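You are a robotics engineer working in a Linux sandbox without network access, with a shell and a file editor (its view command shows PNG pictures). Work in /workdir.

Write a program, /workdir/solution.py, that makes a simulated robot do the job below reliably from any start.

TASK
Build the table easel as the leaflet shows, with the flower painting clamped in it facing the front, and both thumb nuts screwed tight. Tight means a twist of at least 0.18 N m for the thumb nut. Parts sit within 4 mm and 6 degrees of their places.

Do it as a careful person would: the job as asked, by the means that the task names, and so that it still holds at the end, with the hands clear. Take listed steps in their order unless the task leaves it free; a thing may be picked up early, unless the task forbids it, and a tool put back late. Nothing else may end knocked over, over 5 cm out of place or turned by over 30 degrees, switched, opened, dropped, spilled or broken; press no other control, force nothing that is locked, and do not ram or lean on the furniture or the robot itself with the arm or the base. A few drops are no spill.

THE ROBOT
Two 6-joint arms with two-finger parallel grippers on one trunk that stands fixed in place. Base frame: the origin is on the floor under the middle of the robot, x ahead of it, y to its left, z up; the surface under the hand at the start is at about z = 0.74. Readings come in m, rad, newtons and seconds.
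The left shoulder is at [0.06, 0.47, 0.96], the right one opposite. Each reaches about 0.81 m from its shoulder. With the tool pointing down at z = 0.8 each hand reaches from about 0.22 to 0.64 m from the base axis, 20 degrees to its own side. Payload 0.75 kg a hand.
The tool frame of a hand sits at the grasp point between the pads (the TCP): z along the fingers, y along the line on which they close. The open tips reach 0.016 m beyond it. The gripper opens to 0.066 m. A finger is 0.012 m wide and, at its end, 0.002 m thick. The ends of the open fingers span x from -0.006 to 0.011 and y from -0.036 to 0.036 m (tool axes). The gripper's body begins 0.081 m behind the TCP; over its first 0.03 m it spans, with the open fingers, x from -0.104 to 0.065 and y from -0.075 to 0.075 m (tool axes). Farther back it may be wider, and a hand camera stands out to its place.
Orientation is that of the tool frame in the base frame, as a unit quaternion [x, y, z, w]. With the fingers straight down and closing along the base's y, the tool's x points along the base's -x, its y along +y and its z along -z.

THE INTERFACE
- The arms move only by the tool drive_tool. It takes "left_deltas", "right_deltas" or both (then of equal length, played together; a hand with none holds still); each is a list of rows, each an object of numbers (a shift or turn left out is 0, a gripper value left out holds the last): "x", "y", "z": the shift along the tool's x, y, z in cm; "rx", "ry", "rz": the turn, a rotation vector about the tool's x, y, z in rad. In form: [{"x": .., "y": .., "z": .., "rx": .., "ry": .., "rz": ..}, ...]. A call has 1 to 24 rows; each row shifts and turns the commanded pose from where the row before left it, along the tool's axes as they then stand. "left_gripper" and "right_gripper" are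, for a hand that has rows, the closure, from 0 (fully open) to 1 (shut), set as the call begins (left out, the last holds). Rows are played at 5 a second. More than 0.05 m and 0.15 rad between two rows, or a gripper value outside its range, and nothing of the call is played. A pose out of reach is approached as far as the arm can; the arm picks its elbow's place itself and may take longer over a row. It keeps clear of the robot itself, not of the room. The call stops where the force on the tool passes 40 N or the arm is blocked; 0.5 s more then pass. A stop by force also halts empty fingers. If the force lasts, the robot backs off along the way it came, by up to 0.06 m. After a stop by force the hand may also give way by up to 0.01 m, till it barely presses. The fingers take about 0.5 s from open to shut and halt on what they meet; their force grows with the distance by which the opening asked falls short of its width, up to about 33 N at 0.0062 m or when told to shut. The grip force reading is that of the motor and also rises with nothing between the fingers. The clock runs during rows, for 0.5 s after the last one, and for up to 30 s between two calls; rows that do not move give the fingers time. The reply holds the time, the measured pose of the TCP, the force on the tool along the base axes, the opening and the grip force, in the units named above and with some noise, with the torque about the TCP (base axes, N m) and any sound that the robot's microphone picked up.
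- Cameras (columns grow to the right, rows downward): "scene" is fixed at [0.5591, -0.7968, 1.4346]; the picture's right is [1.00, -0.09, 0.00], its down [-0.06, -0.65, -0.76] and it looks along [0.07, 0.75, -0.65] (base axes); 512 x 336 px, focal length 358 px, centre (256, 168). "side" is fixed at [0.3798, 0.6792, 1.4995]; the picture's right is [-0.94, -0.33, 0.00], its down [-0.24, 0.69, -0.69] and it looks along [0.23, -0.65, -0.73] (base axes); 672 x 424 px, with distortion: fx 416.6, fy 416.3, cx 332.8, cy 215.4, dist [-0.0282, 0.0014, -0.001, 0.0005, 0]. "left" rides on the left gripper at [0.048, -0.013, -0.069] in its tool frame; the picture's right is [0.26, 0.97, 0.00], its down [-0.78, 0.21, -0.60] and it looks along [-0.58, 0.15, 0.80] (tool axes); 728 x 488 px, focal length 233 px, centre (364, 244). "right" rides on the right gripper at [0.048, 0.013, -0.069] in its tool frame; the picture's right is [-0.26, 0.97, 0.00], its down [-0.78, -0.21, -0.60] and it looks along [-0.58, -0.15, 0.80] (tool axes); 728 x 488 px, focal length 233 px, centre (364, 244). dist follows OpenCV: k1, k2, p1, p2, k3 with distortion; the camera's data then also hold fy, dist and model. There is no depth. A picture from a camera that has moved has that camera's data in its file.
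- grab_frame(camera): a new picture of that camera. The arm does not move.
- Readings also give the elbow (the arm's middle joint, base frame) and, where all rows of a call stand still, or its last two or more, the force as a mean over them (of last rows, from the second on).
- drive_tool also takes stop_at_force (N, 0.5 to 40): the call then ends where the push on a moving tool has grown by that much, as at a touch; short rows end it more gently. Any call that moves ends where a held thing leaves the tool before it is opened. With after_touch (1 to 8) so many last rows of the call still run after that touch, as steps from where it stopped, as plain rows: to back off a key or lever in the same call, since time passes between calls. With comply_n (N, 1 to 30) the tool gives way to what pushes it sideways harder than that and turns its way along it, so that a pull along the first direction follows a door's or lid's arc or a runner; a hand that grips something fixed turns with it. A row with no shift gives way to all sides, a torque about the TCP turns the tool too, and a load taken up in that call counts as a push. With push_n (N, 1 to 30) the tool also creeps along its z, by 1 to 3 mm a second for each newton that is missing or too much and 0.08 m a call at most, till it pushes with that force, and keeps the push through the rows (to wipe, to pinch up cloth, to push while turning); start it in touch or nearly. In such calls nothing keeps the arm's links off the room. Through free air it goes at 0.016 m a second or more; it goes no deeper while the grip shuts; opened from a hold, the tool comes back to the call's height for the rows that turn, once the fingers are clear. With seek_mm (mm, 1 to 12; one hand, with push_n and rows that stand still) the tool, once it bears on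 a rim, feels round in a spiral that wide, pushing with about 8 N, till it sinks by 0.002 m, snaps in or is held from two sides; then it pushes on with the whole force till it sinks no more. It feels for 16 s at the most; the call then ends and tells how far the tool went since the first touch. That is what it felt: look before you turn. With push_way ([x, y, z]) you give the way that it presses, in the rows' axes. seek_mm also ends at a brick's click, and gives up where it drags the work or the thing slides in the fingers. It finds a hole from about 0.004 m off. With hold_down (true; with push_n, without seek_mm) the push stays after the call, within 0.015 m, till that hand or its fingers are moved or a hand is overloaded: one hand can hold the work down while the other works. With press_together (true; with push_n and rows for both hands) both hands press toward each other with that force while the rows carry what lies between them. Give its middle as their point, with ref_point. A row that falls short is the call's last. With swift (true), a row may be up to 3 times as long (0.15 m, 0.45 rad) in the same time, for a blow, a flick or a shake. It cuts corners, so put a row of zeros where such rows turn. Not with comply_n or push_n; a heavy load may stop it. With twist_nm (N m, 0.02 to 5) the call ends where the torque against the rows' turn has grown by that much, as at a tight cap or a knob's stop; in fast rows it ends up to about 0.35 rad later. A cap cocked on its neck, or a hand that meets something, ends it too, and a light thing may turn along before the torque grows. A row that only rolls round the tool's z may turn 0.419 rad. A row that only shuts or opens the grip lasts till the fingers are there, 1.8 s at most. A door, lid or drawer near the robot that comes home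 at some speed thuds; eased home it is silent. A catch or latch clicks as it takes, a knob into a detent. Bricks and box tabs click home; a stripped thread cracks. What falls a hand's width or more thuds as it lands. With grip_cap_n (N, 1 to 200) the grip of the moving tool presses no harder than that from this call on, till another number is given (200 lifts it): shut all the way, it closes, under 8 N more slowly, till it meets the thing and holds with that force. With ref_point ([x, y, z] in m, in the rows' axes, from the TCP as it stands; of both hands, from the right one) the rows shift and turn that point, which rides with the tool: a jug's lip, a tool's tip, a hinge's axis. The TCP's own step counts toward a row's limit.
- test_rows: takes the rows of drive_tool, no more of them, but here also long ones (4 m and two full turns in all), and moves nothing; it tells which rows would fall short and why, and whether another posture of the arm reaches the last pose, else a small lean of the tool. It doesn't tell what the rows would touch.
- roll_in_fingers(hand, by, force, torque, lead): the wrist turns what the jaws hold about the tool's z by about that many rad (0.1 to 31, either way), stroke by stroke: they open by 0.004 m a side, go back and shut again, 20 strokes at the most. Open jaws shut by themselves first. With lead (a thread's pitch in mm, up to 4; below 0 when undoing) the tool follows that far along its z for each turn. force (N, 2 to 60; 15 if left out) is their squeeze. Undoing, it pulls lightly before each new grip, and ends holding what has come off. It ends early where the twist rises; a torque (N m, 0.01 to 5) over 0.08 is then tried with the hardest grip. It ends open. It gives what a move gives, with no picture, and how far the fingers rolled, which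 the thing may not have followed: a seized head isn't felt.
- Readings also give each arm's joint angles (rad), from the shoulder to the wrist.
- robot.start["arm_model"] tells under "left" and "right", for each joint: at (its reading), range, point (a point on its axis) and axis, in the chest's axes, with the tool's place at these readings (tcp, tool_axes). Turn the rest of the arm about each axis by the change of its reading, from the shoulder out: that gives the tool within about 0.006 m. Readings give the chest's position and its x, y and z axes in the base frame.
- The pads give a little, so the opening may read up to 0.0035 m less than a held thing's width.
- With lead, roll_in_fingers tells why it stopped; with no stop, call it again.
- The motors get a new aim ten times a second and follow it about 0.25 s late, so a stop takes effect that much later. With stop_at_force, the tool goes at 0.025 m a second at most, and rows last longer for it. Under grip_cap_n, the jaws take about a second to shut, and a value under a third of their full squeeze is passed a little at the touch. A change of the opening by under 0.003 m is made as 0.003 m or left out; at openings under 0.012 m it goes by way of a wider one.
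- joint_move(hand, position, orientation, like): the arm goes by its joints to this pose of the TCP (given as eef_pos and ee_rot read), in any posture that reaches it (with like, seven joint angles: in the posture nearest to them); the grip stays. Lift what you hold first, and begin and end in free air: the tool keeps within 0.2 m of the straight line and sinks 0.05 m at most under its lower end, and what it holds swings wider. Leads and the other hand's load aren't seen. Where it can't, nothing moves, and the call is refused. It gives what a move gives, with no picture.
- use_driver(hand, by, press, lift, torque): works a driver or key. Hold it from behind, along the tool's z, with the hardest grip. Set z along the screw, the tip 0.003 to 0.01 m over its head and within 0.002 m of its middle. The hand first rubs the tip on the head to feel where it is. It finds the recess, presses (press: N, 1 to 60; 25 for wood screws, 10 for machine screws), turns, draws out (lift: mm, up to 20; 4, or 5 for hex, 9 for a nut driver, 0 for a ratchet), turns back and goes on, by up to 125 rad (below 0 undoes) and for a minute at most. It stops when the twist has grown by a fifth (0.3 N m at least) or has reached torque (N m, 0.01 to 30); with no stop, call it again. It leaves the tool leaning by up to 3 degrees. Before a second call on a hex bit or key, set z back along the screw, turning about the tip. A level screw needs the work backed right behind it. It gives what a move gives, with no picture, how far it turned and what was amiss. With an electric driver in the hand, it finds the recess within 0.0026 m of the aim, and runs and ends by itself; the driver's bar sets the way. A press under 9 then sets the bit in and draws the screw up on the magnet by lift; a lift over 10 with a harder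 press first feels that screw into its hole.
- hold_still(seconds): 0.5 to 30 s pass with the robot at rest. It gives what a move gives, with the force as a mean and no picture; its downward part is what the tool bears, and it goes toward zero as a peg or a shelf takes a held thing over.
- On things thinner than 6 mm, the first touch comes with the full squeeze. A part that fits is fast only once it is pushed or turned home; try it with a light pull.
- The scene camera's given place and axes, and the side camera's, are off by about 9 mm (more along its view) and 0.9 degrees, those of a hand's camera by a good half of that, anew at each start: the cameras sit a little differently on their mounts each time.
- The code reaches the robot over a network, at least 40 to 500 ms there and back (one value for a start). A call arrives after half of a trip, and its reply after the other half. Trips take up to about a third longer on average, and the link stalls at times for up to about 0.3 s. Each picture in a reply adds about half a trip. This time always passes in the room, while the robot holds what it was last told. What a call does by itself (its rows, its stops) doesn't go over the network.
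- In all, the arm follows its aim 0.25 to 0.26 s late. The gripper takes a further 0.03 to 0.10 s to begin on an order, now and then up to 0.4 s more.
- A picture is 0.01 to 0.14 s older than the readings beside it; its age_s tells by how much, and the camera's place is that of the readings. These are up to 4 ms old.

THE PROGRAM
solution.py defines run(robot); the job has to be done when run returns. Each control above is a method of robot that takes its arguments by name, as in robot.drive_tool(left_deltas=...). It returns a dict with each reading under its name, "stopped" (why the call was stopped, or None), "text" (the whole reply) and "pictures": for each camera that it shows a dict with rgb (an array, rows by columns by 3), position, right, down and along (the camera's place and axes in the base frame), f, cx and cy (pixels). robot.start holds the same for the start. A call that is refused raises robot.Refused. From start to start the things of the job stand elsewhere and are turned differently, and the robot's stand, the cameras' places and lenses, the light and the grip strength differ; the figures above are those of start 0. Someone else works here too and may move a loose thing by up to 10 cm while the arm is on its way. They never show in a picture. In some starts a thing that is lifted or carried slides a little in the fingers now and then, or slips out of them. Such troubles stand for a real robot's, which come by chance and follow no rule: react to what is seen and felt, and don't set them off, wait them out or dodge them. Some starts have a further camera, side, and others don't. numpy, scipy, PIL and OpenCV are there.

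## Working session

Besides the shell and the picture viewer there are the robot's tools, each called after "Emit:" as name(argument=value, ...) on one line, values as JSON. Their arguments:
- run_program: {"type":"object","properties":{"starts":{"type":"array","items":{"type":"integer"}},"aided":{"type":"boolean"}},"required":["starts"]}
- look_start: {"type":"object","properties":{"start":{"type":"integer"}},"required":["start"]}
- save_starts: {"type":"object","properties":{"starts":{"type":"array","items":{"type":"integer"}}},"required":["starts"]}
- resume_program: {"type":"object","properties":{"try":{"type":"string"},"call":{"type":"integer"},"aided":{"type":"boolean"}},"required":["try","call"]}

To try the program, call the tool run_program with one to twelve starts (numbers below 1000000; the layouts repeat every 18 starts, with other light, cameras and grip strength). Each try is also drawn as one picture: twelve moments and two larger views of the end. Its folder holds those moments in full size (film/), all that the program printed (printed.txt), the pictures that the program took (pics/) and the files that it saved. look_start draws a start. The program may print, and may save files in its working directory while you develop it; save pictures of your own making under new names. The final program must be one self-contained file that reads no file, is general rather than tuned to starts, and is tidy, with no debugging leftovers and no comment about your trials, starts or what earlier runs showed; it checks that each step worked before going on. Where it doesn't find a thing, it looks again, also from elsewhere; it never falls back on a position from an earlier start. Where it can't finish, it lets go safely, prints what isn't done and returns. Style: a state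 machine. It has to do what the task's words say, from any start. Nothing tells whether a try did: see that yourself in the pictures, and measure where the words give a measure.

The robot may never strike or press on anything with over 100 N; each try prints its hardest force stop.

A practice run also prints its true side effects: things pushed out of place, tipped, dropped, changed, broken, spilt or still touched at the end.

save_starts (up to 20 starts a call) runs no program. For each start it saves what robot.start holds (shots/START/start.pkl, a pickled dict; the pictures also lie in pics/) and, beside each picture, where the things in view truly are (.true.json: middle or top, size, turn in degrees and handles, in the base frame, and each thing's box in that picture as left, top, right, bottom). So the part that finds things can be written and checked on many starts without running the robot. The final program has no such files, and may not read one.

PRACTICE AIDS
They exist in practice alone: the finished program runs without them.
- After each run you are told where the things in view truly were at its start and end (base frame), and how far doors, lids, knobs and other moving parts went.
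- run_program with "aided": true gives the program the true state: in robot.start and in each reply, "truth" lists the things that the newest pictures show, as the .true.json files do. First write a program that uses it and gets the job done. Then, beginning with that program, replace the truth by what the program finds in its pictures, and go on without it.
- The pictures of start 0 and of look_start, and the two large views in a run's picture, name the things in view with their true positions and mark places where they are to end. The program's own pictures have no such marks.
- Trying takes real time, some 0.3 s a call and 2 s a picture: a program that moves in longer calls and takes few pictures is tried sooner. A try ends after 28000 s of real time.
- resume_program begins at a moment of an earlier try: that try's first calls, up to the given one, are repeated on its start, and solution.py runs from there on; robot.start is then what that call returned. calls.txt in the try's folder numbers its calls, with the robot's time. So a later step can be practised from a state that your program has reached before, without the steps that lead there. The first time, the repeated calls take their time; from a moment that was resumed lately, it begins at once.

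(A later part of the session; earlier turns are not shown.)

```bash
cd /workdir && cat src/a_geom.py src/f_parts.py src/m_job.py
```

```text
"""Builds the table easel with the flower painting clamped in it, and screws both thumb nuts tight.

The job is a state machine (Job, at the end). It rests on a model of the kit that is fitted to the edges in the hand
cameras' pictures, on plans that keep the arms clear of that model, and on aims that lead the soft joints.

    survey -> choose
    choose -> seek | spot | draw_base | inspect                                -> choose
    choose -> take -> carry -> align -> enter -> insert -> release -> check    -> choose
              take -> set_down (for another grasp)                             -> choose
    choose -> see_pin <-> press_pin | grip_nut -> turn_nut                     -> choose
    choose -> finish
    any state that meets trouble -> recover | give_up

Poses are 4 x 4 matrices; lengths are in metres and angles in radians unless MM or DEG says otherwise.
"""
from copy import copy
from functools import cached_property
from itertools import islice, product

import cv2
import numpy as np
from scipy.optimize import least_squares
from scipy.spatial import ConvexHull
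from scipy.spatial.distance import cdist
from scipy.spatial.transform import Rotation

MM = 1e-3
DEG = np.pi / 180
X, Y, Z = np.eye(3)


# ---------------------------------------------------------------- geometry

def unit(v):
    v = np.asarray(v, float)
    return v / np.maximum(np.linalg.norm(v, axis=-1, keepdims=True), 1e-12)


def norm(v):
    return float(np.linalg.norm(v))


def capped(v, most):
    return unit(v) * min(norm(v), most)


def ramp(x, zero, one):
    return np.clip((x - zero) / (one - zero), 0, 1)


def rot(w):
    return cv2.Rodrigues(np.asarray(w, float))[0]


def rotvec(R):
    return Rotation.from_matrix(R).as_rotvec()


def pose(p=(0, 0, 0), R=np.eye(3)):
    T = np.eye(4)
    T[:3, :3], T[:3, 3] = R, p
    return T


def turn(axis, angle):
    return pose(R=rot(np.asarray(axis, float) * angle))


def inv(T):
    return pose(-T[:3, :3].T @ T[:3, 3], T[:3, :3].T)


def tidy(T):
    """T without the rounding errors that long chains of products gather."""
    return pose(T[:3, 3], Rotation.from_matrix(T[:3, :3]).as_matrix())


def apply(T, points):
    return np.asarray(points, float) @ T[:3, :3].T + T[:3, 3]


def shifted(T, d):
    """T moved by d, given in the outer frame."""
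    return pose(T[:3, 3] + d, T[:3, :3])


def nudged(T, d):
    """T moved by d[:3] and turned about its own origin by d[3:], in the outer frame."""
    return pose(T[:3, 3] + d[:3], rot(d[3:]) @ T[:3, :3])


def gap(A, B):
    """The nudge that takes B to A."""
    return np.r_[A[:3, 3] - B[:3, 3], rotvec(A[:3, :3] @ B[:3, :3].T)]


def heading(v):
    return float(np.arctan2(v[1], v[0]))


# ---------------------------------------------------------------- the kit (mm; x to the back, y to the left, z up)

SPAN = 60  # from the easel's middle to each upright
FOOT = 8.2  # the height of a socket's floor


def slotted(x, half_length, z, hole, middle=0):
    """A bar along y with a rectangular hole for each upright."""
    near, far = max(x[0], middle - hole[0]), middle + hole[0]
    inner, outer = SPAN - hole[1], SPAN + hole[1]
    sides = [box(part, (-half_length, half_length), z) for part in ((x[0], near), (far, x[1])) if part[0] < part[1]]
    return sides + [box((near, far), y, z) for y in ((-half_length, -outer), (-inner, inner), (outer, half_length))]


BEAM = Shape(slotted((-20, 20), 100, (21, 51), (7.15, 11.15)))
BASE = Shape([box((-75, 65), (-100, 100), (0, 21)), *BEAM.solids])
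UPRIGHT = Shape([stack([(0, 5.04, 9.04), (3, 6.84, 10.84), (225.3, 6.84, 10.84), (232, 3.44, 7.34)]),
                 rod([(232, 2.8), (253.5, 2.8), (255, 1.6)], STEEL),
                 rod([(-6.86, 2.9), (6.86, 2.9)], HOLE, (0, 67), axis=0)])
PIN = Shape([rod([(0, 1.5), (2.5, 2.6), (18, 2.6)], STEEL), rod([(18, 6.5), (32.4, 6.5), (34, 5.3)], RED)], 0.5 * MM)
LEDGE = Shape(slotted((-33, 18), 105, (0, 14), (7.45, 11.45)) + slotted((-6, 18), 105, (14, 26), (7.45, 11.45))
              + [box((-33, -24.5), (-105, 105), (14, 26))])
PAINTING = Shape([box((-7.5, 7.5), (-85, 85), (0, 120), WHITE)])
CLAMP = Shape(slotted((-33, 18), 83, (6, 18), (7.4, 11.4)) + slotted((-5.8, 18), 83, (0, 6), (7.4, 11.4))
              + [box((-33, -28.2), (-83, 83), (0, 6))])
RAIL = Shape([box((-11, 11), (-83, 83), (0, 14))]
             + [rod([(-0.02, 3.3), (14.02, 3.3)], HOLE, (0, s * SPAN)) for s in (-1, 1)])
NUT = Shape([rod([(0, 12.7), (1.5, 14.3), (14.3, 14.3), (17, 11.7)], KNOB, sides=32),
             rod([(-0.02, 3), (1, 3)], HOLE)], 0.5 * MM)
UPRIGHT_BOARD = Shape([box((-100, 100), (-140, 140), (0, 8), BOARD), box((-85, -45), (25, 135), (8, 28))]
                      + [box((-15, 95), (y - 5, y + 5), (8, 16)) for y in (-70, 90)])
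RAIL_BOARD = Shape([box((-122, 122), (-115, 115), (0, 8), BOARD)]
                   + [box((x - 4, x + 4), (y - 8, y + 8), (8, 26)) for x in (92.5, 117.5) for y in (-60, 60)])
IN_HOLDER = pose(np.array([105, 0, 8]) * MM)  # the painting on the rail board

PLAY = {UPRIGHT: (0.2, 0.2, 0.2, 0.3, 0.3, 0.5), PIN: (0.5, 0.5, 1, 1.5, 1.5, 0.5),
        LEDGE: (0.3, 0.3, 0.7, 0.5, 1.5, 0.3), PAINTING: (1, 2, 0.7, 0.5, 1, 0.5),
        CLAMP: (0.25, 0.25, 1, 0.5, 1.5, 0.3), RAIL: (0.25, 0.25, 0.3, 0.3, 1, 0.3),
        NUT: (0.5, 0.5, 0.7, 1, 1, 0.5)}  # of each built part in its place, in mm and degrees
FLAT, ON_FRONT, ON_SIDE, OVERTURNED = np.eye(4), turn(Y, np.pi / 2), turn(X, np.pi / 2), turn(Y, np.pi)


def spins(count):
    return [turn(Z, 2 * np.pi * k / count) for k in range(count)]


def grips(points, closing, width, middle=0, axis=1):
    """Places for the fingers; one is the poorer the farther it lies from the middle of the part's long axis."""
    return [(point, closing, width, abs(point[axis] - middle) / 60) for point in points]


class Fit:
    """How a part goes home, in mm.

    Short of home by way it is clear of everything, at mouth it must be within gate of its line, and once it is depth
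    farther in it is guided. The hand's aim may lead it by push. It cannot be pushed farther than to seat,
    and may be let go once it is near that.
    """

    def __init__(self, way, mouth, depth, gate, push, seat=0, near=2.5):
        self.way, self.mouth, self.depth, self.gate, self.push = np.array([way, mouth, depth, gate, push]) * MM
        self.seat, self.near = seat * MM, near * MM


class Part(Body):
    """A thing of the job: what it looks like, how it can lie, where it can be held and which turns leave it alike.

    Once built it sits on a side of the easel, still out from home, and twisted by one of those turns.
    A loose part may be sure (just seen from nearby), lodged (stuck on its way home) or lost (last is where it was).
    """

    def __init__(self, name, shape, material, rests, grips=(), alike=spins(1), fit=None):
        super().__init__(name, shape)
        self.material, self.rests, self.grips, self.alike = material, rests, grips, np.array(alike)
        self.leans = (0,) if len(alike) > 2 else (0, -4, 4, -8, 8, -12, 12, -16, 16)
        self.halves = 1 if shape in (RAIL, PAINTING) else 2
        self.fit, self.built, self.side, self.out, self.twist = fit, False, 0, 0.0, np.eye(4)
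        self.play = PLAY.get(shape)
        self.sure, self.lodged, self.last, self.origin, self.hunches, self.seen = False, False, None, None, [], -np.inf

    def lose(self):
        self.last = self.last if self.T is None else self.middle()
        self.T, self.built, self.sure, self.lodged, self.hunches = None, False, False, False, []

    def radius(self):
        return norm(self.shape.high - self.shape.low) / 2


class World:
    def __init__(self):
        self.base = Part('base', BASE, WOOD, [FLAT], grips([(0, y, 38) for y in (-84, -35, 0, 35, 84)], X, 40))
        self.boards = [Part('upright board', UPRIGHT_BOARD, BOARD, [FLAT]),
                       Part('rail board', RAIL_BOARD, BOARD, [FLAT])]
        holds = [hold for closing, width in ((Y, 22), (X, 14))
                 for hold in grips([(0, 0, z) for z in (110, 130, 150, 170)], closing, width, 120, 2)]
        self.uprights = [Part('upright', UPRIGHT, WOOD, [ON_FRONT, ON_SIDE], holds, spins(2), Fit(43, 43, 5, 1.2, 12))
                         for _ in range(2)]
        self.pins = [Part('stop pin', PIN, RED, [ON_FRONT, FLAT, OVERTURNED], grips([(0, 0, 27)], Y, 13), spins(36),
                          Fit(18, 18, 3, 1.0, 3, near=8)) for _ in range(2)]
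        holds = grips([(-7.5, y, 14) for y in (-92, -84, -72, -60, 0, 60, 72, 84, 92)], X, 51)
        self.ledge = Part('ledge', LEDGE, WOOD, [FLAT], holds, fit=Fit(182.5, 159.5, 8, 2.5, 8))
        holds = grips([(0, y, 105) for y in (0, 25, -25, 38, -38, 80, -80)], X, 15)
        self.painting = Part('painting', PAINTING, WHITE, [FLAT], holds, fit=Fit(12, 12, 4, 2.0, 5))
        holds = grips([(-7.5, y, 11) for y in range(-75, 76, 15)], X, 51)
        self.clamp = Part('clamp', CLAMP, WOOD, [FLAT], holds, fit=Fit(54.5, 31.5, 8, 2.5, 8))
        holds = grips([(0, y, 10) for y in range(-75, 76, 15)], X, 22)
        holds += grips([(-6, y, 7) for y in range(-60, 61, 30)], Z, 14)
        self.rail = Part('head rail', RAIL, WOOD, [FLAT, ON_FRONT], holds, spins(2), Fit(23, 23, 4, 1.3, 6))
        holds = grips([(0, 0, 11), (0, 0, 6)], Y, 28.4, 11, 2)
        self.nuts = [Part('thumb nut', NUT, KNOB, [FLAT, ON_FRONT], holds, spins(36), Fit(9, 9, 1, 1.0, 3, seat=6.2))
                     for _ in range(2)]
        self.parts = [self.base, self.painting, self.boards[0], self.ledge, self.clamp, *self.uprights, self.rail,
                      self.boards[1], *self.pins, *self.nuts]
        self.home = None  # the base's pose at the start
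        self.edge = None  # the x of the table's near edge

    def worktop(self):
        """Corners of the part of the table that the kit takes up."""
        return np.vstack([apply(self.home, BASE.corners)] + [b.corners() for b in self.boards if b.T is not None])

    def table(self):
        return AREA[..., 0] > self.edge + 0.01

    def easel(self):
        return [self.base] + [p for p in self.parts if p.built]

    def rebuild(self):
        """Put the built parts where the base's pose says."""
        for part in sorted(self.easel()[1:], key=lambda p: p not in self.uprights):
            part.T = None if self.base.T is None else self.place(part, part.side, part.out) @ part.twist

    def easel_slacks(self, doubt, unsure=None):
        """The easel may shift on the table, its frame may lean in the sockets, and each part has play in its place."""
        base, easel, lean = self.base, self.easel(), np.eye(4)
        flat = pose([*base.T[:2, 3], TABLE_Z], about(2, heading(base.T[:3, 0])))
        slacks = [Slack(easel, (2 * doubt, 2 * doubt, 1.5, 0.3, 0.3, doubt), anchor=flat)]
        if self.ledge.built:
            frame = self.between_uprights(20)
            lean = frame @ inv(base.T @ pose(Z * (FOOT + 20) * MM))
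            slacks.append(Slack(easel[1:], (0.2, 0.2, 0.2, 0.6, 0.6, 0.5), frame, inv(lean) @ easel[1].T))
        for part in easel[1:]:
            play = (1.5, 1.5, 5, 2, 2, 2) if part is unsure else part.play
            if part in self.uprights and self.clamp.built:
                play = (0.1, 0.1, 0.2, 0.05, 0.15, 0.5)
            home = self.place(part, part.side, part.out) @ part.twist
            slacks.append(Slack([part], play, part.T @ inv(part.twist), lean @ home if part in self.uprights else home))
        return slacks

    def known(self):
        return [p for p in self.parts if p.T is not None]

    def overlaps(self, part):
        """Whether the part's middle lies within another thing."""
        return any(p.shape.distance(apply(inv(p.T), [part.middle()]))[0] < -1 * MM
                   for p in self.known() if p is not part)

    def room(self, part, T):
        """The least distance from a part at pose T to the loose things."""
        return min((min(p.shape.distance(apply(inv(p.T) @ T, part.shape.hull)).min(),
                        part.shape.distance(apply(inv(T) @ p.T, p.shape.hull)).min())
                    for p in self.known() if p is not part and not p.built), default=1.0)

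    def floor(self, points, but):
        """The height of what lies under some points."""
        above = points.mean(0) + 10 * Z
        below = [p for p in self.known() if p is not but and p.T[2, 3] < TABLE_Z + 0.04]
        return max(TABLE_Z, above[2] - cast(below, above, unit(points - above))[0].min())

    def lay(self, part, xy, R):
        """Set a part's pose to rest, turned by R, with its middle over xy."""
        part.T = pose(R=R)
        part.T = shifted(part.T, np.r_[xy, 0] - part.middle())
        long = np.linalg.svd(part.shape.corners - part.shape.corners.mean(0))[2][0]
        line = part.middle() + np.linspace(-0.4, 0.4, 41)[:, None] * (R @ long) * np.ptp(part.shape.corners @ long)
        floor = TABLE_Z if part is self.base or part in self.boards else self.floor(line, part)
        part.T = shifted(part.T, Z * (floor - part.corners()[:, 2].min()))

    def between_uprights(self, height):
        """The frame midway between the uprights, so many mm above their feet."""
        a, b = sorted((apply(u.T, Z * height * MM) for u in self.uprights), key=lambda p: p @ self.base.T[:3, 1])
        y = unit(b - a)
        x = unit(np.cross(y, sum(u.T[:3, 2] for u in self.uprights)))
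        return pose((a + b) / 2, np.column_stack([x, y, np.cross(x, y)]))

    def upright_at(self, side):
        """The pose of the built upright on one side (1 left, -1 right), with its x to the back."""
        T = max((u.T for u in self.uprights if u.built), key=lambda T: side * T[:3, 3] @ self.base.T[:3, 1])
        return T @ turn(Z, np.pi * (T[:3, 0] @ self.base.T[:3, 0] < 0))

    def place(self, part, side, out=0.0):
        """A part's pose when it is still out (in m) short of home on its way in."""
        if part in self.uprights:
            return self.base.T @ pose(np.array([0, side * SPAN, FOOT]) * MM + Z * out)
        if part in self.pins:
            return self.upright_at(side) @ pose(np.array([11, 0, 67]) * MM - X * out, about(1, -np.pi / 2))
        if part in self.nuts:
            return self.upright_at(side) @ pose(Z * (246 * MM + out))
        if part is self.painting:
            high = out / MM  # it comes from the front, and its foot slides down the uprights into the channel
            back, tilt = 0.5 * ramp(high, 3, 9) - 2 * max(high - 19, 0) - 14.4, 0.7 + 1.8 * ramp(high, 0, 8)
            return self.between_uprights(86.6 + high) @ pose(X * back * MM, about(1, -tilt * DEG))
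        return self.between_uprights({self.ledge: 72.5, self.clamp: 200.5, self.rail: 232}[part] + out / MM)


# ---------------------------------------------------------------- states: the job as a whole

class Job(Fastening):
    """The state machine. A state that meets trouble is followed by recover, and too much of it by give_up."""

    def __init__(self, robot):
        super().__init__(robot)
        world = self.world
        self.steps = [(world.uprights, 1), (world.uprights, -1), (world.pins, 1), (world.pins, -1), ([world.ledge], 0),
                      ([world.painting], 0), ([world.clamp], 0), ([world.rail], 0), (world.nuts, 1), (world.nuts, -1)]
        self.state, self.failed, self.arm, self.part, self.side = 'survey', None, self.left, None, 0
        self.troubles = self.setbacks = self.lost = self.regrasps = self.draws = self.pokes = self.all_pokes = 0
        self.views, self.sought, self.tight, self.astray = [], [], [], []
        self.engaged = self.second = self.stopover = self.inspected = False
        self.twist, self.aside, self.counter = np.eye(4), np.eye(4), np.zeros(3)
        self.wound = self.off_centre = 0.0

    def step(self):
        try:
            self.state = getattr(self, self.state)()
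        except Exception as trouble:
            print(f'{self.state}: {trouble}')
            log('TROUBLE', trouble if isinstance(trouble, Trouble) else traceback.format_exc())  # dev
            self.failed, self.troubles, self.setbacks = self.state, self.troubles + 1, self.setbacks + 1
            self.state = 'recover' if self.troubles < 9 and self.setbacks < 30 else 'give_up'

    def survey(self):
        world, views = self.world, self.calibrate()
        for arm in self.arms:
            side = np.sign(arm.chain.shoulder[1])
            spot = square(world.base.T[:3, 3] + [-0.04, 0.28 * side, 0], 0.13)
            for toward in ([-0.35, 0.45 * side, 1], [-0.35, -0.35 * side, 1], [-0.7, 0, 1]):
                views.append(self.look(arm, spot, 0.3, toward, 0.2, floor=TABLE_Z + 0.17))
            self.park(arm)
        world.home, self.views = world.base.T, [view for view in views if view]
        world.edge = world.home[0, 3] - 0.19
        self.account(self.views, 0.04)
        log('found', ' '.join('%s%d' % (p.name[:2], 100 * p.worth if p.T is not None else 0) for p in world.parts))  # dev
        return 'choose'

    def seek(self):
        """Look for what is missing where the cameras have looked least, farther and farther off."""
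        world, self.lost = self.world, self.lost + 1
        part = next(p for p in world.parts if p.T is None)
        if self.lost > 20:
            print(f'The {part.name} is nowhere to be found.')
            return 'give_up'
        margin = 0.04 if self.lost < 4 and part.last is None else 0.14
        if part.last is not None and self.lost < 5:
            area = around(part.last, 0.02 + 0.03 * self.lost)
        else:
            area = around(world.worktop(), margin if world.boards[0].T is not None else 0.3)
        twins = [p.middle() for p in world.known() if p.name == part.name and not p.built]
        likely = [part.last] * (part.last is not None) + twins + [world.home[:3, 3]]
        spots = [p for p in part.hunches if all(norm((p - done)[:2]) > 0.04 for done in self.sought)]
        area &= world.table() & (AREA[..., 0] < 0.7)
        spot = spots[0] if spots and self.lost % 3 else blind_spot(self.views, area, likely[0])
        self.sought.append(spot)
        arm, tall = self.nearest(spot), world.painting.T is None
        self.park(arm.other)
        views = self.look_down(arm, spot, 0.07, 0.27 if tall else 0.2, 2, 0.16 if tall else 0.1)
        for other in [p for p in world.known() if self.failed and p not in world.easel() and not p.lodged]:
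            before = other.T
            if other in world.boards:
                if judge(other, views, world, (6, 6, 1, 0.5, 0.5, 2)) < 0.6:
                    other.T = before
            elif sum(shown(view, other, world) > 0.8 for view in views) > 1:
                if judge(other, views, world, (3, 3, 2, 2, 2, 2)) < 0.35:
                    other.lose()
        self.views = views + self.views[:24]
        self.account(self.views, margin)
        if part.T is None and part not in world.boards:  # older views may be out of date
            hunches = part.hunches
            search(part, views, world, world.table() & around(spot, 0.08), least=0.7)
            part.hunches += hunches
        log('seek', part.name, spot / MM, ' '.join('%s%d' % (p.name[:2], 100 * p.worth if p.T is not None else 0) for p in world.parts if not p.built))  # dev
        snap('seek', views, world)  # dev
        return 'choose'

    def stand(self):
        """Where the base is to stand: nearer and turned toward the right arm, as far as the other things allow."""
        world, centre = self.world, pose((BASE.low + BASE.high) / 2)
        home, options = world.home @ centre, []
        wanted = np.clip(([0.52, 0.02, 0] - home[:3, 3]) * [1, 0.4, 0], [-0.038, -0.022, 0], [0, 0.022, 0])
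        for x, y, angle in np.mgrid[-40:1:5, -36:37:4, 22:-1:-2].reshape(3, -1).T:
            if np.hypot(x, y) <= 40:
                shift = np.array([x, y, 0]) * MM
                options.append((norm((shift - wanted) * [1, 0.5, 0]) / (8 * MM) + (22 - angle) / 4,
                                nudged(home, np.r_[shift, 0, 0, angle * DEG]) @ inv(centre)))
        room = min(6 * MM, world.room(world.base, world.base.T))
        for _, goal in sorted(options, key=lambda o: o[0]):
            way = [nudged(world.base.T, gap(goal, world.base.T) * k) for k in (1, 0.6, 0.3)]
            if all(world.room(world.base, T) >= room for T in way):
                return goal
        return world.home

    def base_astray(self, limits=(45 * MM, 27 * DEG)):
        centre = pose((BASE.low + BASE.high) / 2)
        d = gap(self.world.base.T @ centre, self.world.home @ centre)
        return norm(d[:2]) > limits[0] or abs(d[5]) > limits[1]

    def best_drag(self, goal):
        """The cost, arm and grasp with which the base is best slid to a goal."""
        base, options, best = self.world.base, [], (np.inf, None, None)
        path, holds = [nudged(base.T, gap(goal, base.T) * k) for k in np.linspace(0, 1, 5)], grasps(base, base.leans)
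        for arm in self.arms:
            tools, costs = ways_to(arm, base, path, [g.T for g in holds], False)
            for k, grasp in enumerate(holds):
                fault = abs(grasp.T[2, 2] + 0.7) + abs(grasp.lean) / 6 + 0.3 * self.troubles * self.dice.random()
                options.append((fault + costs[k, 0], fault, arm, grasp, tools[k], costs[k]))
        for bound, fault, arm, grasp, tools, costs in sorted(options, key=lambda o: o[0]):
            if bound < best[0]:
                cost = fault + roomiest(arm, base, grasp, tools, costs, True)[0]
                best = min(best, (cost, arm, grasp), key=lambda b: b[0])
        return best

    def draw_base(self):
        """Slide the base a little way over the table, so that both arms reach all of the easel."""
        world, base, stand, options = self.world, self.world.base, self.stand(), []
        for share in (1, 0.5, 0):
            goal = nudged(base.T, gap(stand, base.T) * [1, 1, 1, 1, 1, share])
            cost, arm, grasp = self.best_drag(goal)
            options.append((cost + 6 * (1 - share), goal, arm, grasp))
        cost, goal, arm, self.grasp = min(options, key=lambda o: o[0])
        if cost == np.inf:
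            raise Trouble('no hand can take hold of the base')
        log('drag', arm.side, mm(self.grasp.T), mm(inv(world.home) @ goal))  # dev
        self.arm, self.part = arm, base
        self.park(arm.other)
        self.reach(arm, base, self.grasp, 1)
        self.shut(arm, base, self.grasp)
        lead = np.zeros(6)
        for stage in range(7):
            d = gap(goal, base.T) * [1, 1, 0, 0, 0, 1]
            if norm(d[:2]) < 3 * MM and abs(d[5]) < 1.5 * DEG:
                break
            lead[:2] += 0.5 * d[:2] * (stage > 0) * min(1, 8 * MM / norm(d[:2]))
            arm.slide(nudged(base.T, np.repeat([0.8, 0.6], 3) * d + lead) @ inv(arm.grip), 4 * MM, False, base.T[:3, 3])
            log('dragged', mm(inv(world.home) @ base.T))  # dev
        arm.follow([arm.q], False)
        world.rebuild()
        self.let_go(arm, base, 20 * MM)
        self.find_easel(arm)
        d = gap(stand, base.T)
        self.draws += 1 if self.draws or norm(d[:2]) < 8 * MM and abs(d[5]) < 4 * DEG else 0.5
        self.park(arm)
        return 'choose'

    def choose(self):
        """Decide what comes next."""
        world = self.world
        if any(p.T is None for p in world.parts):
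            return 'seek'
        if self.draws < 1 or self.draws < 6 and self.base_astray():
            return 'draw_base'
        loose = [nut for nut in world.nuts if nut.built and nut not in self.tight]
        due = self.pins_due(0.5) if self.part in world.pins or self.pins_due() else []
        due = self.pins_due(0.35) if self.inspected else due
        if due or loose:
            self.part = (due + loose)[0]
            return 'see_pin' if due else 'grip_nut'
        if not self.steps:
            return 'finish' if self.inspected else 'inspect'
        parts, self.side = self.steps[0]
        parts = [p for p in parts if p.lodged] or [p for p in parts if not p.built]
        cost, best, self.part = min(((*self.direct_plan(p), p) for p in parts), key=lambda p: p[0])
        self.arm = best[0] if best else self.nearest(self.part.middle())
        if not self.part.sure:
            return 'spot'
        other = self.stopover_plan(self.part) if cost > 4 and not self.part.lodged else (np.inf, None)
        self.stopover = other[0] + 3 * (1 + self.regrasps) < cost
        if min(cost, other[0]) == np.inf or self.regrasps > 12:
            self.part.sure = False
            raise Trouble(f'no arm can bring the {self.part.name} to its place')
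        self.arm, self.grasp, pick, _ = other[1] if self.stopover else best
        self.part.T = self.part.T @ self.part.alike[pick]
        log('plan', self.part.name, self.arm.side, cost, other[0], self.grasp.lean, apply(self.grasp.T, PADS) / MM, (self.part.T @ self.grasp.T)[:3, :3].T.ravel())  # dev
        return 'take'

    def inspect(self):
        """A last look at the whole easel. The pins are seen to after it."""
        views = self.face(self.world.painting)
        for part in [p for p in self.world.easel()[1:] if p not in self.world.pins]:
            match, (x, y, high, *_) = self.locate(part, views)
            if match > 0.45 and max(np.hypot(x, y), high) > 4:
                self.astray.append(part)
        snap('inspect', views, self.world)  # dev
        for pin in self.world.pins:
            pin.seen = -np.inf
        self.inspected = True
        return 'choose'

    def finish(self):
        for arm in self.arms:
            self.park(arm)
        astray = [part.name for part in self.astray + [pin for pin in self.world.pins if pin.out > 4 * MM]]
        if astray:
            print('Not done: out of place by more than 4 mm:', ', '.join(astray))
        else:
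            print('The easel is built and both thumb nuts are tight.')
        return None

    def recover(self):
        """Get the hand free, and learn what the trouble has changed."""
        world, arm, part, held = self.world, self.arm, self.part, self.arm.held
        for each in self.arms:
            each.claim = []
        if world.home is None:
            return 'survey'
        if held and held is not world.base and arm.opening >= 0.6 * arm.span:
            if self.engaged and self.failed == 'recover':
                return 'release'
            if self.engaged:
                self.withdraw()
            if self.failed in ('align', 'enter', 'insert', 'centre') and self.troubles % 2 and self.firm(arm):
                self.park(arm)
                self.note_easel(arm.other)
                return 'carry'
            return 'set_down'
        self.views, self.sought, self.lost = [], [], 0
        if held or arm.clearance(arm.q, other=False)[0] < 15 * MM:
            self.let_go(arm, part, 12 * MM if held or arm.opening > 5 * MM or not part.built else 0)
        if self.engaged:
            return 'check'
        if held and held is not world.base:
            held.lose()
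        self.park(arm)
        if self.failed not in ('spot', 'take', 'seek', 'choose'):
            self.park(arm.other)
            self.note_easel(arm)
        return 'choose'

    def give_up(self):
        """Put down what is held, clear the hands and say what is left."""
        def unload():
            if self.arm.held and self.arm.held is not self.world.base and not self.engaged:
                self.set_down()

        for action in (unload, lambda: self.let_go(self.arm, self.part), lambda: self.park(self.arm),
                       lambda: self.park(self.arm.other)):
            try:
                action()
            except Exception as trouble:
                print(f'give_up: {trouble}')
        left = [f'place the {parts[0].name}' for parts, _ in self.steps]
        left += ['tighten a thumb nut'] * (2 - len(self.tight))
        print('Not done:', ', '.join(left or ['the last check']))
        return None


def run(robot):
    job = Job(robot)
    while job.state:
        job.step()
```

```bash
cd /workdir && cat src/k_place.py
```

```text
# ---------------------------------------------------------------- states: from the table to the easel

SEARCH = (0, 0, 1.2, -1.2, 1.2j, -1.2j, 1.2 + 1.2j, -1.2 - 1.2j, 1.2 - 1.2j, -1.2 + 1.2j, 2.4, -2.4)  # in gates


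class Placing(Hands):
    """States that work on self.part with self.arm; each names the state that follows."""

    def way_in(self, part, side):
        """The part's poses from home to where it hovers, clear of everything."""
        length = part.out if part.lodged else part.fit.way + HOVER + 10 * MM
        return [self.world.place(part, side, out) for out in np.linspace(part.fit.seat, length, int(length / 0.02) + 2)]

    def mouths(self, part):
        """Where the part first meets the easel."""
        points = [(0, 0, 0)] if self.side else [(0, y * MM, 0) for y in (-SPAN, SPAN)]
        return apply(self.world.place(part, self.side, part.fit.mouth), points)

    def blindness(self, part):
        """A cost for ways on which the hand's own camera misses the mouths, or sees only the head of a pin.

        After trouble, chance varies the choice.
        """
        hover = self.way_in(part, self.side)[-1]

        def cost(arm, tools):
            cameras = tools[:, :, -1] @ arm.mount
            end_on = ramp(unit(cameras[..., :3, 3] - hover[:3, 3]) @ hover[:3, 2], np.cos(23 * DEG), np.cos(12 * DEG))
            local = (self.mouths(part) - cameras[..., None, :3, 3]) @ cameras[..., :3, :3]
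            pixels, depth = arm.lens.project(local)
            unseen = 1 - np.mean(arm.lens.inside(pixels, 20) & (depth > 0), axis=-1)
            chance = 0.7 * self.troubles * self.dice.random((len(tools), 1))
            return 1.5 * unseen + 2 * end_on * (part in self.world.pins) + chance
        return cost

    def direct_plan(self, part):
        for leans in ((0,), part.leans):
            cost, best = plan(self.arms, part, self.way_in(part, self.side), leans, self.blindness(part))
            if cost < 5 or len(part.leans) == 1:
                break
        return cost, best

    def stopovers(self, part):
        """Places to put the part down, and about what it costs to bring it home from each.

        An overturned nut and a rail on its side are put down aslant, and tip the rest of the way by themselves.
        """
        rest = settled = part.rests[0]
        if part in self.world.nuts and part.T[2, 2] < -0.4:
            rest = settled = turn(Y, 102 * DEG)
        if part is self.world.rail and part.T[2, 0] < -0.7:
            rest = turn(Y, 45 * DEG)
        places = resting_places(self.world, part, rest, np.random.default_rng([self.troubles, self.regrasps]))
        places, lying = (np.vstack([poses] + [[part.origin]] * (part is self.arm.held))
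                         for poses in (places, places @ inv(rest) @ settled))
        return places, linking_costs(lying, self.arms, part, self.way_in(part, self.side), False)

    def stopover_plan(self, part):
        """A plan to move the part to a place from which one grasp brings it home."""
        places, onward = self.stopovers(part)
        hither = linking_costs(places, self.arms, part, line(part.T, Z * LIFT, LIFT), True, part.leans)
        best = np.inf, None
        for k in np.argsort(onward + hither)[:6]:
            if onward[k] + hither[k] < best[0] - 1:
                cost, option = plan(self.arms, part, line(places[k], Z * LIFT, LIFT), part.leans)
                best = min(best, (cost + onward[k], option), key=lambda b: b[0])
        return best

    def spot(self):
        """Look at the part from nearby before going for it."""
        part, radius = self.part, self.part.radius()
        self.park(self.arm.other)
        views = self.look_down(self.arm, part.middle(), 0.5 * radius, 0.12 + radius, 2, but=[part])
        before = part.T  # dev
        part.last = part.middle()
        part.sure = search(part, views, self.world, around(part.last, 0.03), part.T, 0.5)
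        log('spot', part.name, part.worth, part.sure and (part.middle() - part.last) / MM, part.sure and np.arccos(np.clip(part.T[:3, 2] @ before[:3, 2], -1, 1)) / DEG)  # dev
        snap('spot', views, self.world, 2, at=part.last, half=100 if radius < 0.05 else 200)  # dev
        self.views = views
        return 'choose'

    def take(self):
        arm, part = self.arm, self.part
        part.sure = False
        self.park(arm.other)
        self.reach(arm, part, self.grasp, 2)
        self.shut(arm, part, self.grasp, grip_cap_n=10 if self.grasp.lean else NO_CAP)
        if part.lodged:
            home = self.world.place(part, self.side, part.out)
            self.twist = max(part.alike, key=lambda twist: np.trace(inv(home @ twist) @ part.T))
            part.lodged, self.engaged, self.second, self.aside = False, True, False, np.eye(4)
            if part is self.world.painting:  # the check saw better than this hand how far it has to go
                self.aside = pose(Y * (self.offset()[1] - self.off_centre))
            return 'insert'
        part.origin = part.T
        arm.slide(shifted(arm.T, Z * LIFT), 4 * MM)
        if self.grasp.lean:
            arm.set_jaws(0, grip_cap_n=NO_CAP)
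            part.T = part.T @ self.grasp.T @ inv(self.grasp.seated)
            arm.hold(None)
            arm.hold(part)
        if len(part.alike) <= 2:
            views = [arm.view()]
            if self.find_in_fingers(arm, views) < 0.4:
                toward = unit(arm.other.chain.shoulder - part.middle()) + 0.6 * Z
                view = self.look(arm.other, part.corners(), 0.28, toward, 0.6, but=[part], floor=TABLE_Z + 0.1)
                self.find_in_fingers(arm, views + [view] * bool(view))
                snap('held', views + [view] * bool(view), self.world, 2)  # dev
            self.check_hold()
        higher = arm.straight(arm.T, shifted(arm.T, Z * LIFT), 6 * MM)
        if higher is not None and arm.clearance(arm.q, other=False, swing=SWING / 2)[0] < 3 * MM:
            arm.follow(higher)
        return 'set_down' if self.stopover else 'carry'

    def check_hold(self):
        if not self.firm(self.arm):
            raise Trouble(f'the {self.part.name} has slid to the very tips of the fingers')

    def best_rest(self):
        """The tool's way up from where the held part is best put down, and the grasp with which it will lie there.

        If the part droops, what it is put on may level it.
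        """
        arm, part, options, checked = self.arm, self.part, [], []
        (places, onward), now, aloft = self.stopovers(part), inv(arm.grip), part.T
        for T in (now, pose(apply(now, PADS), self.grasp.seated[:3, :3]) @ pose(-PADS)):
            held, droop = Grasp(T, arm.opening), norm(gap(T, now)[3:]) * 2 * part.radius()
            costs = costs_at(places, arm, part, held) + np.minimum(onward, 20) + droop / LIFT
            options += [(costs[k], places[k], held, droop) for k in np.argsort(costs)[:40]]
        for bound, place, held, droop in sorted(options, key=lambda o: o[0]):
            if len(checked) == 12 or any(cost < bound + 1.5 for cost, _, _ in checked):
                break
            tools, costs = ways_to(arm, part, line(place, Z * (LIFT + droop), 10 * MM), [held.T])
            cost, twist = roomiest(arm, part, held, tools[0], costs[0], False)
            if twist is not None:
                part.T = place
                cost += min(plan(self.arms, part, self.way_in(part, self.side))[0], 20) + droop / LIFT
                part.T = aloft
                checked.append((cost, tools[0, twist], held))
                log('rest', mm(place), bound, cost, droop / MM)  # dev
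        if not checked:
            raise Trouble(f'there is no place to put the {part.name} down')
        return min(checked, key=lambda c: c[0])[1:]

    def set_down(self):
        """Put the held part where a new grasp can bring it home."""
        arm, part, (tools, held) = self.arm, self.part, self.best_rest()
        log('set down', part.name, mm(tools[0] @ inv(held.T)))  # dev
        self.regrasps += 1
        self.park(arm.other)
        arm.travel(arm.chain.solve(tools[-1])[0])
        arm.grip, goal = inv(held.T), tools[0]
        arm.slide(shifted(goal, Z * 4 * MM), 5 * MM)
        arm.settle(shifted(goal, Z * 4 * MM), (2, 1.5))
        arm.slide(shifted(goal, -Z * 1.5 * MM), 2 * MM, False)
        self.let_go(arm, part)
        return 'choose'

    def carry(self):
        arm, part, world = self.arm, self.part, self.world
        self.park(arm.other)
        view, before, match = arm.other.view(), world.base.T, 1.0
        if shown(view, world.base, world) > 0.5:
            match = refit(world.base, [view], world, (4, 4, 2, 0.5, 0.5, 2), True)
        log('glance', match, (world.base.T - before)[:3, 3] / MM)  # dev
        moved, world.base.T = norm((world.base.T - before)[:2, 3]) > 10 * MM, before
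        if match < 0.4 or moved:
            self.note_easel(arm.other)
            self.park(arm.other)
        held = Grasp(inv(arm.grip), arm.opening)
        tools, costs = ways_to(arm, part, self.way_in(part, self.side), [held.T])
        _, k = roomiest(arm, part, held, tools[0], (costs + self.blindness(part)(arm, tools))[0], False)
        if k is None:
            raise Trouble(f'the {part.name} cannot be brought home as it lies in the fingers')
        self.twist, self.aside = part.alike[k], np.eye(4)
        log('carry', _, k, arm.chain.solve(tools[0, k, -1])[0] / DEG)  # dev
        outs = part.fit.way + HOVER + np.arange(10, 61, 10) * MM
        Q, margin = arm.chain.solve(np.array([self.tool_for(out) for out in outs]))
        room = arm.clearance(Q, other=False, enough=12 * MM, swing=SWING)
        Q = Q[:1 + np.cumprod((margin[1:] > 0.03) & (np.diff(room) > -0.2 * MM) & (room[:-1] < 12 * MM)).sum()]
        log('raised', len(Q))  # dev
        arm.travel(Q[-1])
        arm.claim = list(arm.chain.solve(tools[0, k])[0]) + list(Q[1::2])
        mouth = min(self.mouths(part), key=lambda p: norm(p - arm.other.chain.shoulder))
        self.second = self.second_eye(arm, mouth, world.place(part, self.side)[:3, 2])
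        arm.claim = []
        return 'align'

    def note_easel(self, arm):
        """Find the easel anew. If it has jumped, someone else has moved it, and its home has gone along."""
        step = self.find_easel(arm)
        if norm(self.world.base.T[:3, 3] - apply(inv(step), self.world.base.T[:3, 3])) > 20 * MM:
            self.world.home = step @ self.world.home

    def tool_for(self, out):
        return self.world.place(self.part, self.side, out) @ self.aside @ self.twist @ inv(self.arm.grip)

    def offset(self):
        """How far the held part is from its line, and how far out along it, in the axes of its place."""
        home = self.world.place(self.part, self.side) @ self.twist
        out = (self.part.T[:3, 3] - home[:3, 3]) @ home[:3, 2]
        there = self.world.place(self.part, self.side, out) @ self.aside
        d = gap(inv(there) @ self.part.T @ inv(self.twist), np.eye(4))
        d[2] = out
        return d

    def both_views(self):
        return [self.arm.view()] + ([self.arm.other.view()] if self.second else [])

    def see(self, doubt=1.0):
        views = self.both_views()
        shares = self.watch(self.arm, views, doubt)
        log('see', self.offset() / UNITS, ' '.join('%s%d/%d' % (b.name[:2], 100 * s, n) for b, (s, n) in shares.items() if n), round(self.arm.opening / MM, 1))  # dev
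        snap('see', views, self.world, 3, at=self.part.T[:3, 3] if self.side else self.mouths(self.part).mean(0), half=110 if self.side else 240)  # dev
        if shares.pop(self.part)[0] < 0.15:
            raise Trouble(f'the {self.part.name} does not show in the fingers')
        if overall(shares) < 0.3:
            raise Trouble('the easel is not where it was')
        return self.offset()

    def advance(self, step, free=False):
        """One short step along the way in. The joints stay loaded, which keeps the next step true.

        A soft arm that meets resistance veers off its line, so the step after such a one is aimed against that.
        """
        arm, before = self.arm, self.offset()[2]
        self.counter = capped(self.counter, 0 if free else abs(step) / 2)
        arm.follow([arm.chain.solve(shifted(self.tool_for(before - step), self.counter))[0]], False, ease=False)
        if 'blocked' in (arm.halt or ''):
            raise Trouble(f'the {arm.side} arm is blocked')
        d = self.offset()
        if not arm.halt and (free or (before - d[2]) / step > 0.7):
            arm.lead.learn(*arm.lesson)
            self.counter = self.counter / 2
        else:
            veer = self.world.place(self.part, self.side)[:3, :2] @ d[:2]
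            self.counter = self.counter - (veer - capped(veer, 0.6 * MM))
        log('  in', round((before - step) / MM, 1), d / UNITS, self.arm.force, self.counter / MM)  # dev
        return d

    def check_way(self):
        """A part that has swivelled in the fingers gives the hand another way home, which must still be free."""
        arm, fit = self.arm, self.part.fit
        Q, margin = arm.chain.solve(np.array([self.tool_for(out) for out in np.linspace(fit.seat, fit.way, 10)]))
        room = arm.clearance(Q, load=False, other=False).min()
        log('  way', margin.min(), room / MM)  # dev
        if margin.min() < -0.06 or room < -5 * MM:
            raise Trouble(f'the {self.part.name} has turned too far in the fingers')

    def align(self):
        hover = self.part.fit.way + HOVER
        if self.see(2.0)[2] > hover + 15 * MM:
            self.arm.slide(self.tool_for(hover + 5 * MM))
        self.check_hold()
        for _ in range(3):
            place = self.world.place(self.part, self.side, hover)
            self.arm.settle(self.tool_for(hover), (1.5, 1.5, 2, 1, 1, 1.5), place)
            if norm((self.offset() - self.see(1.5))[:3]) < 0.7 * MM:
                break
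        return 'enter'

    def run_up(self):
        """Come up to the mouth in short steps. Says whether the run ends on the line."""
        fit, d = self.part.fit, self.offset()
        for _ in range(30):
            if d[2] > fit.mouth + 1.7 * MM:
                d = self.advance(np.clip((d[2] - fit.mouth) / 3, 2 * MM, 6 * MM), True)
        return norm(d[:2]) < fit.gate

    def push_in(self):
        """Push on from the mouth. Says whether the part is seen to be in, and square."""
        fit, push, stalls, out = self.part.fit, 2 * MM, 0, self.offset()[2]
        for _ in range(12):
            before, out = out, self.advance(push)[2]
            stalls = stalls + 1 if before - out < 0.4 * MM and push >= min(fit.push, 6 * MM) else 0
            push = min(push + 2 * MM * (before - out < push / 2), fit.push)
            if out < fit.mouth - fit.depth - 0.5 * MM or stalls > 1:
                break
        d = self.see()
        return d[2] < fit.mouth - fit.depth + 0.5 * MM and (self.side or abs(d[3]) < 2.5 * DEG)

    def enter(self):
        """Bring the part into the mouth. After a miss aim beside it, first along the second eye's line of sight."""
        part, eye, misses = self.part, self.arm.other.T @ self.arm.other.mount, 0
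        sight = complex(*unit(apply(inv(self.world.place(part, self.side, part.fit.mouth)), eye[:3, 3])[:2]))
        for run in range(30):
            self.check_way()
            self.engaged = True
            if self.run_up():
                if self.push_in():
                    return 'insert'
                misses += 1
                if misses == len(SEARCH):
                    break
                aside = SEARCH[misses] * sight * part.fit.gate
                self.aside = pose([aside.real, aside.imag, 0])
            self.arm.slide(self.tool_for(part.fit.mouth + HOVER + 2 * MM), free=False)
            if run % 3 == 2:
                self.see()
        raise Trouble(f'the {part.name} does not enter')

    def insert(self):
        """Push the guided part home. Where it binds, ease it back and rock it a little."""
        fit, left = self.part.fit, self.offset()[2] - self.part.fit.seat
        push, stalls, seen, binds, stride, mouths = 3 * MM, 0, left, 0, 13 * fit.depth, self.mouths(self.part)
        if self.part in self.world.pins:
            self.arm.set_jaws(0, grip_cap_n=6)  # a pin that is held hard binds in its hole
            stride = 3 * MM  # one that binds pushes the easel away, which shows only in pictures
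        for _ in range(150):
            before, left = left, self.advance(min(push, left + 3 * MM))[2] - fit.seat
            stalls = stalls + 1 if before - left < 0.4 * MM and (push >= fit.push or left < 2 * MM) else 0
            push = min(push + 2 * MM, fit.push if before - left < push / 2 else min(fit.push, 6 * MM))
            if seen - left > stride and left > 2 * MM or seen > 6 * MM > left or stalls == 2 and left > 2 * MM:
                seen = left = self.see()[2] - fit.seat
            if norm((self.mouths(self.part) - mouths).mean(0)) > 7 * MM:
                break
            if stalls > 2 and left > fit.near and binds < 4:
                self.advance(-3 * MM)
                rock = 1j ** binds * np.array([0.7 * MM, 1j * DEG])
                self.aside = pose([rock[0].real, rock[0].imag, 0], rot([rock[1].real, rock[1].imag, 0]))
                push, stalls, binds, left = 3 * MM, 0, binds + 1, self.offset()[2] - fit.seat
            elif left < -1 * MM or stalls > 2:
                break
        self.arm.follow([self.arm.q], False)
        self.counter = np.zeros(3)
        if left > fit.near + 0.5 * MM and self.side:  # a wedged bar is taken anew instead: it would lift the uprights
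            raise Trouble(f'the {self.part.name} sticks {left / MM:.0f} mm short of its place')
        return 'centre' if self.part is self.world.painting else 'release'

    def centre(self):
        """Nothing guides the painting sideways, so the hand shifts it along the ledge to the middle."""
        out = self.offset()[2] + 0.5 * MM
        place = self.world.place(self.part, self.side, out) @ self.aside
        self.arm.settle(self.tool_for(out), (2.5, 0.7, 1.5, 0.7, 2, 1.5), place, free=False)
        log('centred', self.offset() / UNITS)  # dev
        return 'release'

    def withdraw(self):
        """Draw the held part back out along its way in."""
        fit, pull, self.aside = self.part.fit, 6 * MM, np.eye(4)
        self.watch(self.arm, self.both_views(), 2.0)
        out = self.offset()[2]
        for _ in range(60):
            if out > fit.way + HOVER:
                self.engaged = False
                return
            before, out = out, self.advance(-pull)[2]
            pull = 6 * MM if out - before > 2 * MM else min(pull + 2 * MM, fit.push + 4 * MM)
        raise Trouble(f'the {self.part.name} does not come back out')

    def release(self):
        self.let_go(self.arm, self.part)
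        return 'check'

    def check(self):
        """See whether the part has come home, has lodged on its way, or is gone."""
        part, world, self.engaged = self.part, self.world, False
        part.built, part.side, part.twist, part.out = True, self.side, self.twist, part.fit.seat
        world.rebuild()
        unguided = part is world.painting

        def home():
            limits = [3, 2 if unguided and self.troubles < 3 else 3, part.fit.near / MM, 4, 4, 4]
            return match > 0.45 and np.all(np.abs(error - [0, 0, part.fit.seat / MM, 0, 0, 0]) < limits)

        views = self.both_views()
        match, error = self.locate(part, views)
        snap('check', views, world, 3, at=part.middle(), half=110 if self.side else 240)  # dev
        if unguided or not home():
            world.rebuild()
            match, error = self.trace(part, self.face(part))
        if home():
            self.steps.pop(0)
            self.troubles = self.lost = self.regrasps = 0
        elif match > 0.45:
            part.built, part.lodged, part.sure, part.out = False, True, True, max(error[2] * MM, part.fit.seat + 1 * MM)
            self.off_centre = error[1] * MM
        else:
            part.lose()
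        self.park(self.arm.other)
        self.park(self.arm)
        if not home():
            raise Trouble(f'the {part.name} is not in its place')
        return 'choose'

    def trace(self, part, views):
        """Locate a built part from several guesses along its way in, the painting also along the ledge."""
        fit, results = part.fit, []
        asides, enough = ((0, 7, -7, 14, -14), 0.85) if part is self.world.painting else ((0,), 0.7)
        for part.out, aside in product(np.arange(fit.seat, fit.mouth + 1 * MM, 5 * MM), asides):
            part.twist = pose(Y * aside * MM) @ self.twist
            self.world.rebuild()
            match, error = self.locate(part, views)
            results.append((match - 0.03 * bool(aside), error + [0, aside, 0, 0, 0, 0], part.T))
            if match > enough:
                break
        part.out, part.twist = fit.seat, self.twist
        match, error, part.T = max(results, key=lambda r: r[0])
        log('trace', match, error, [(round(float(r[0]), 2), round(float(r[1][1]))) for r in results])  # dev
        snap('recheck', views, self.world, 2)  # dev
        return match, error

    def face(self, part):
        """Views of a built part from the front left and the front right."""
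        views, front = [], -self.world.base.T[:3, 0]
        for arm in sorted(self.arms, key=lambda arm: arm is not self.arm):
            self.park(arm.other)
            aside = self.world.base.T[:3, 1] * np.sign(arm.chain.shoulder[1])
            toward = front + 0.6 * aside + Z * (0.1 if part in self.world.pins else 0.6)
            spot = part.middle() + 0.008 * front
            views.append(self.look(arm, spot, 0.14 + part.radius(), toward, 0.4, but=[part], floor=TABLE_Z + 0.06))
        if not any(views):
            raise Trouble(f'no camera gets a view of the {part.name}')
        return [view for view in views if view]
```

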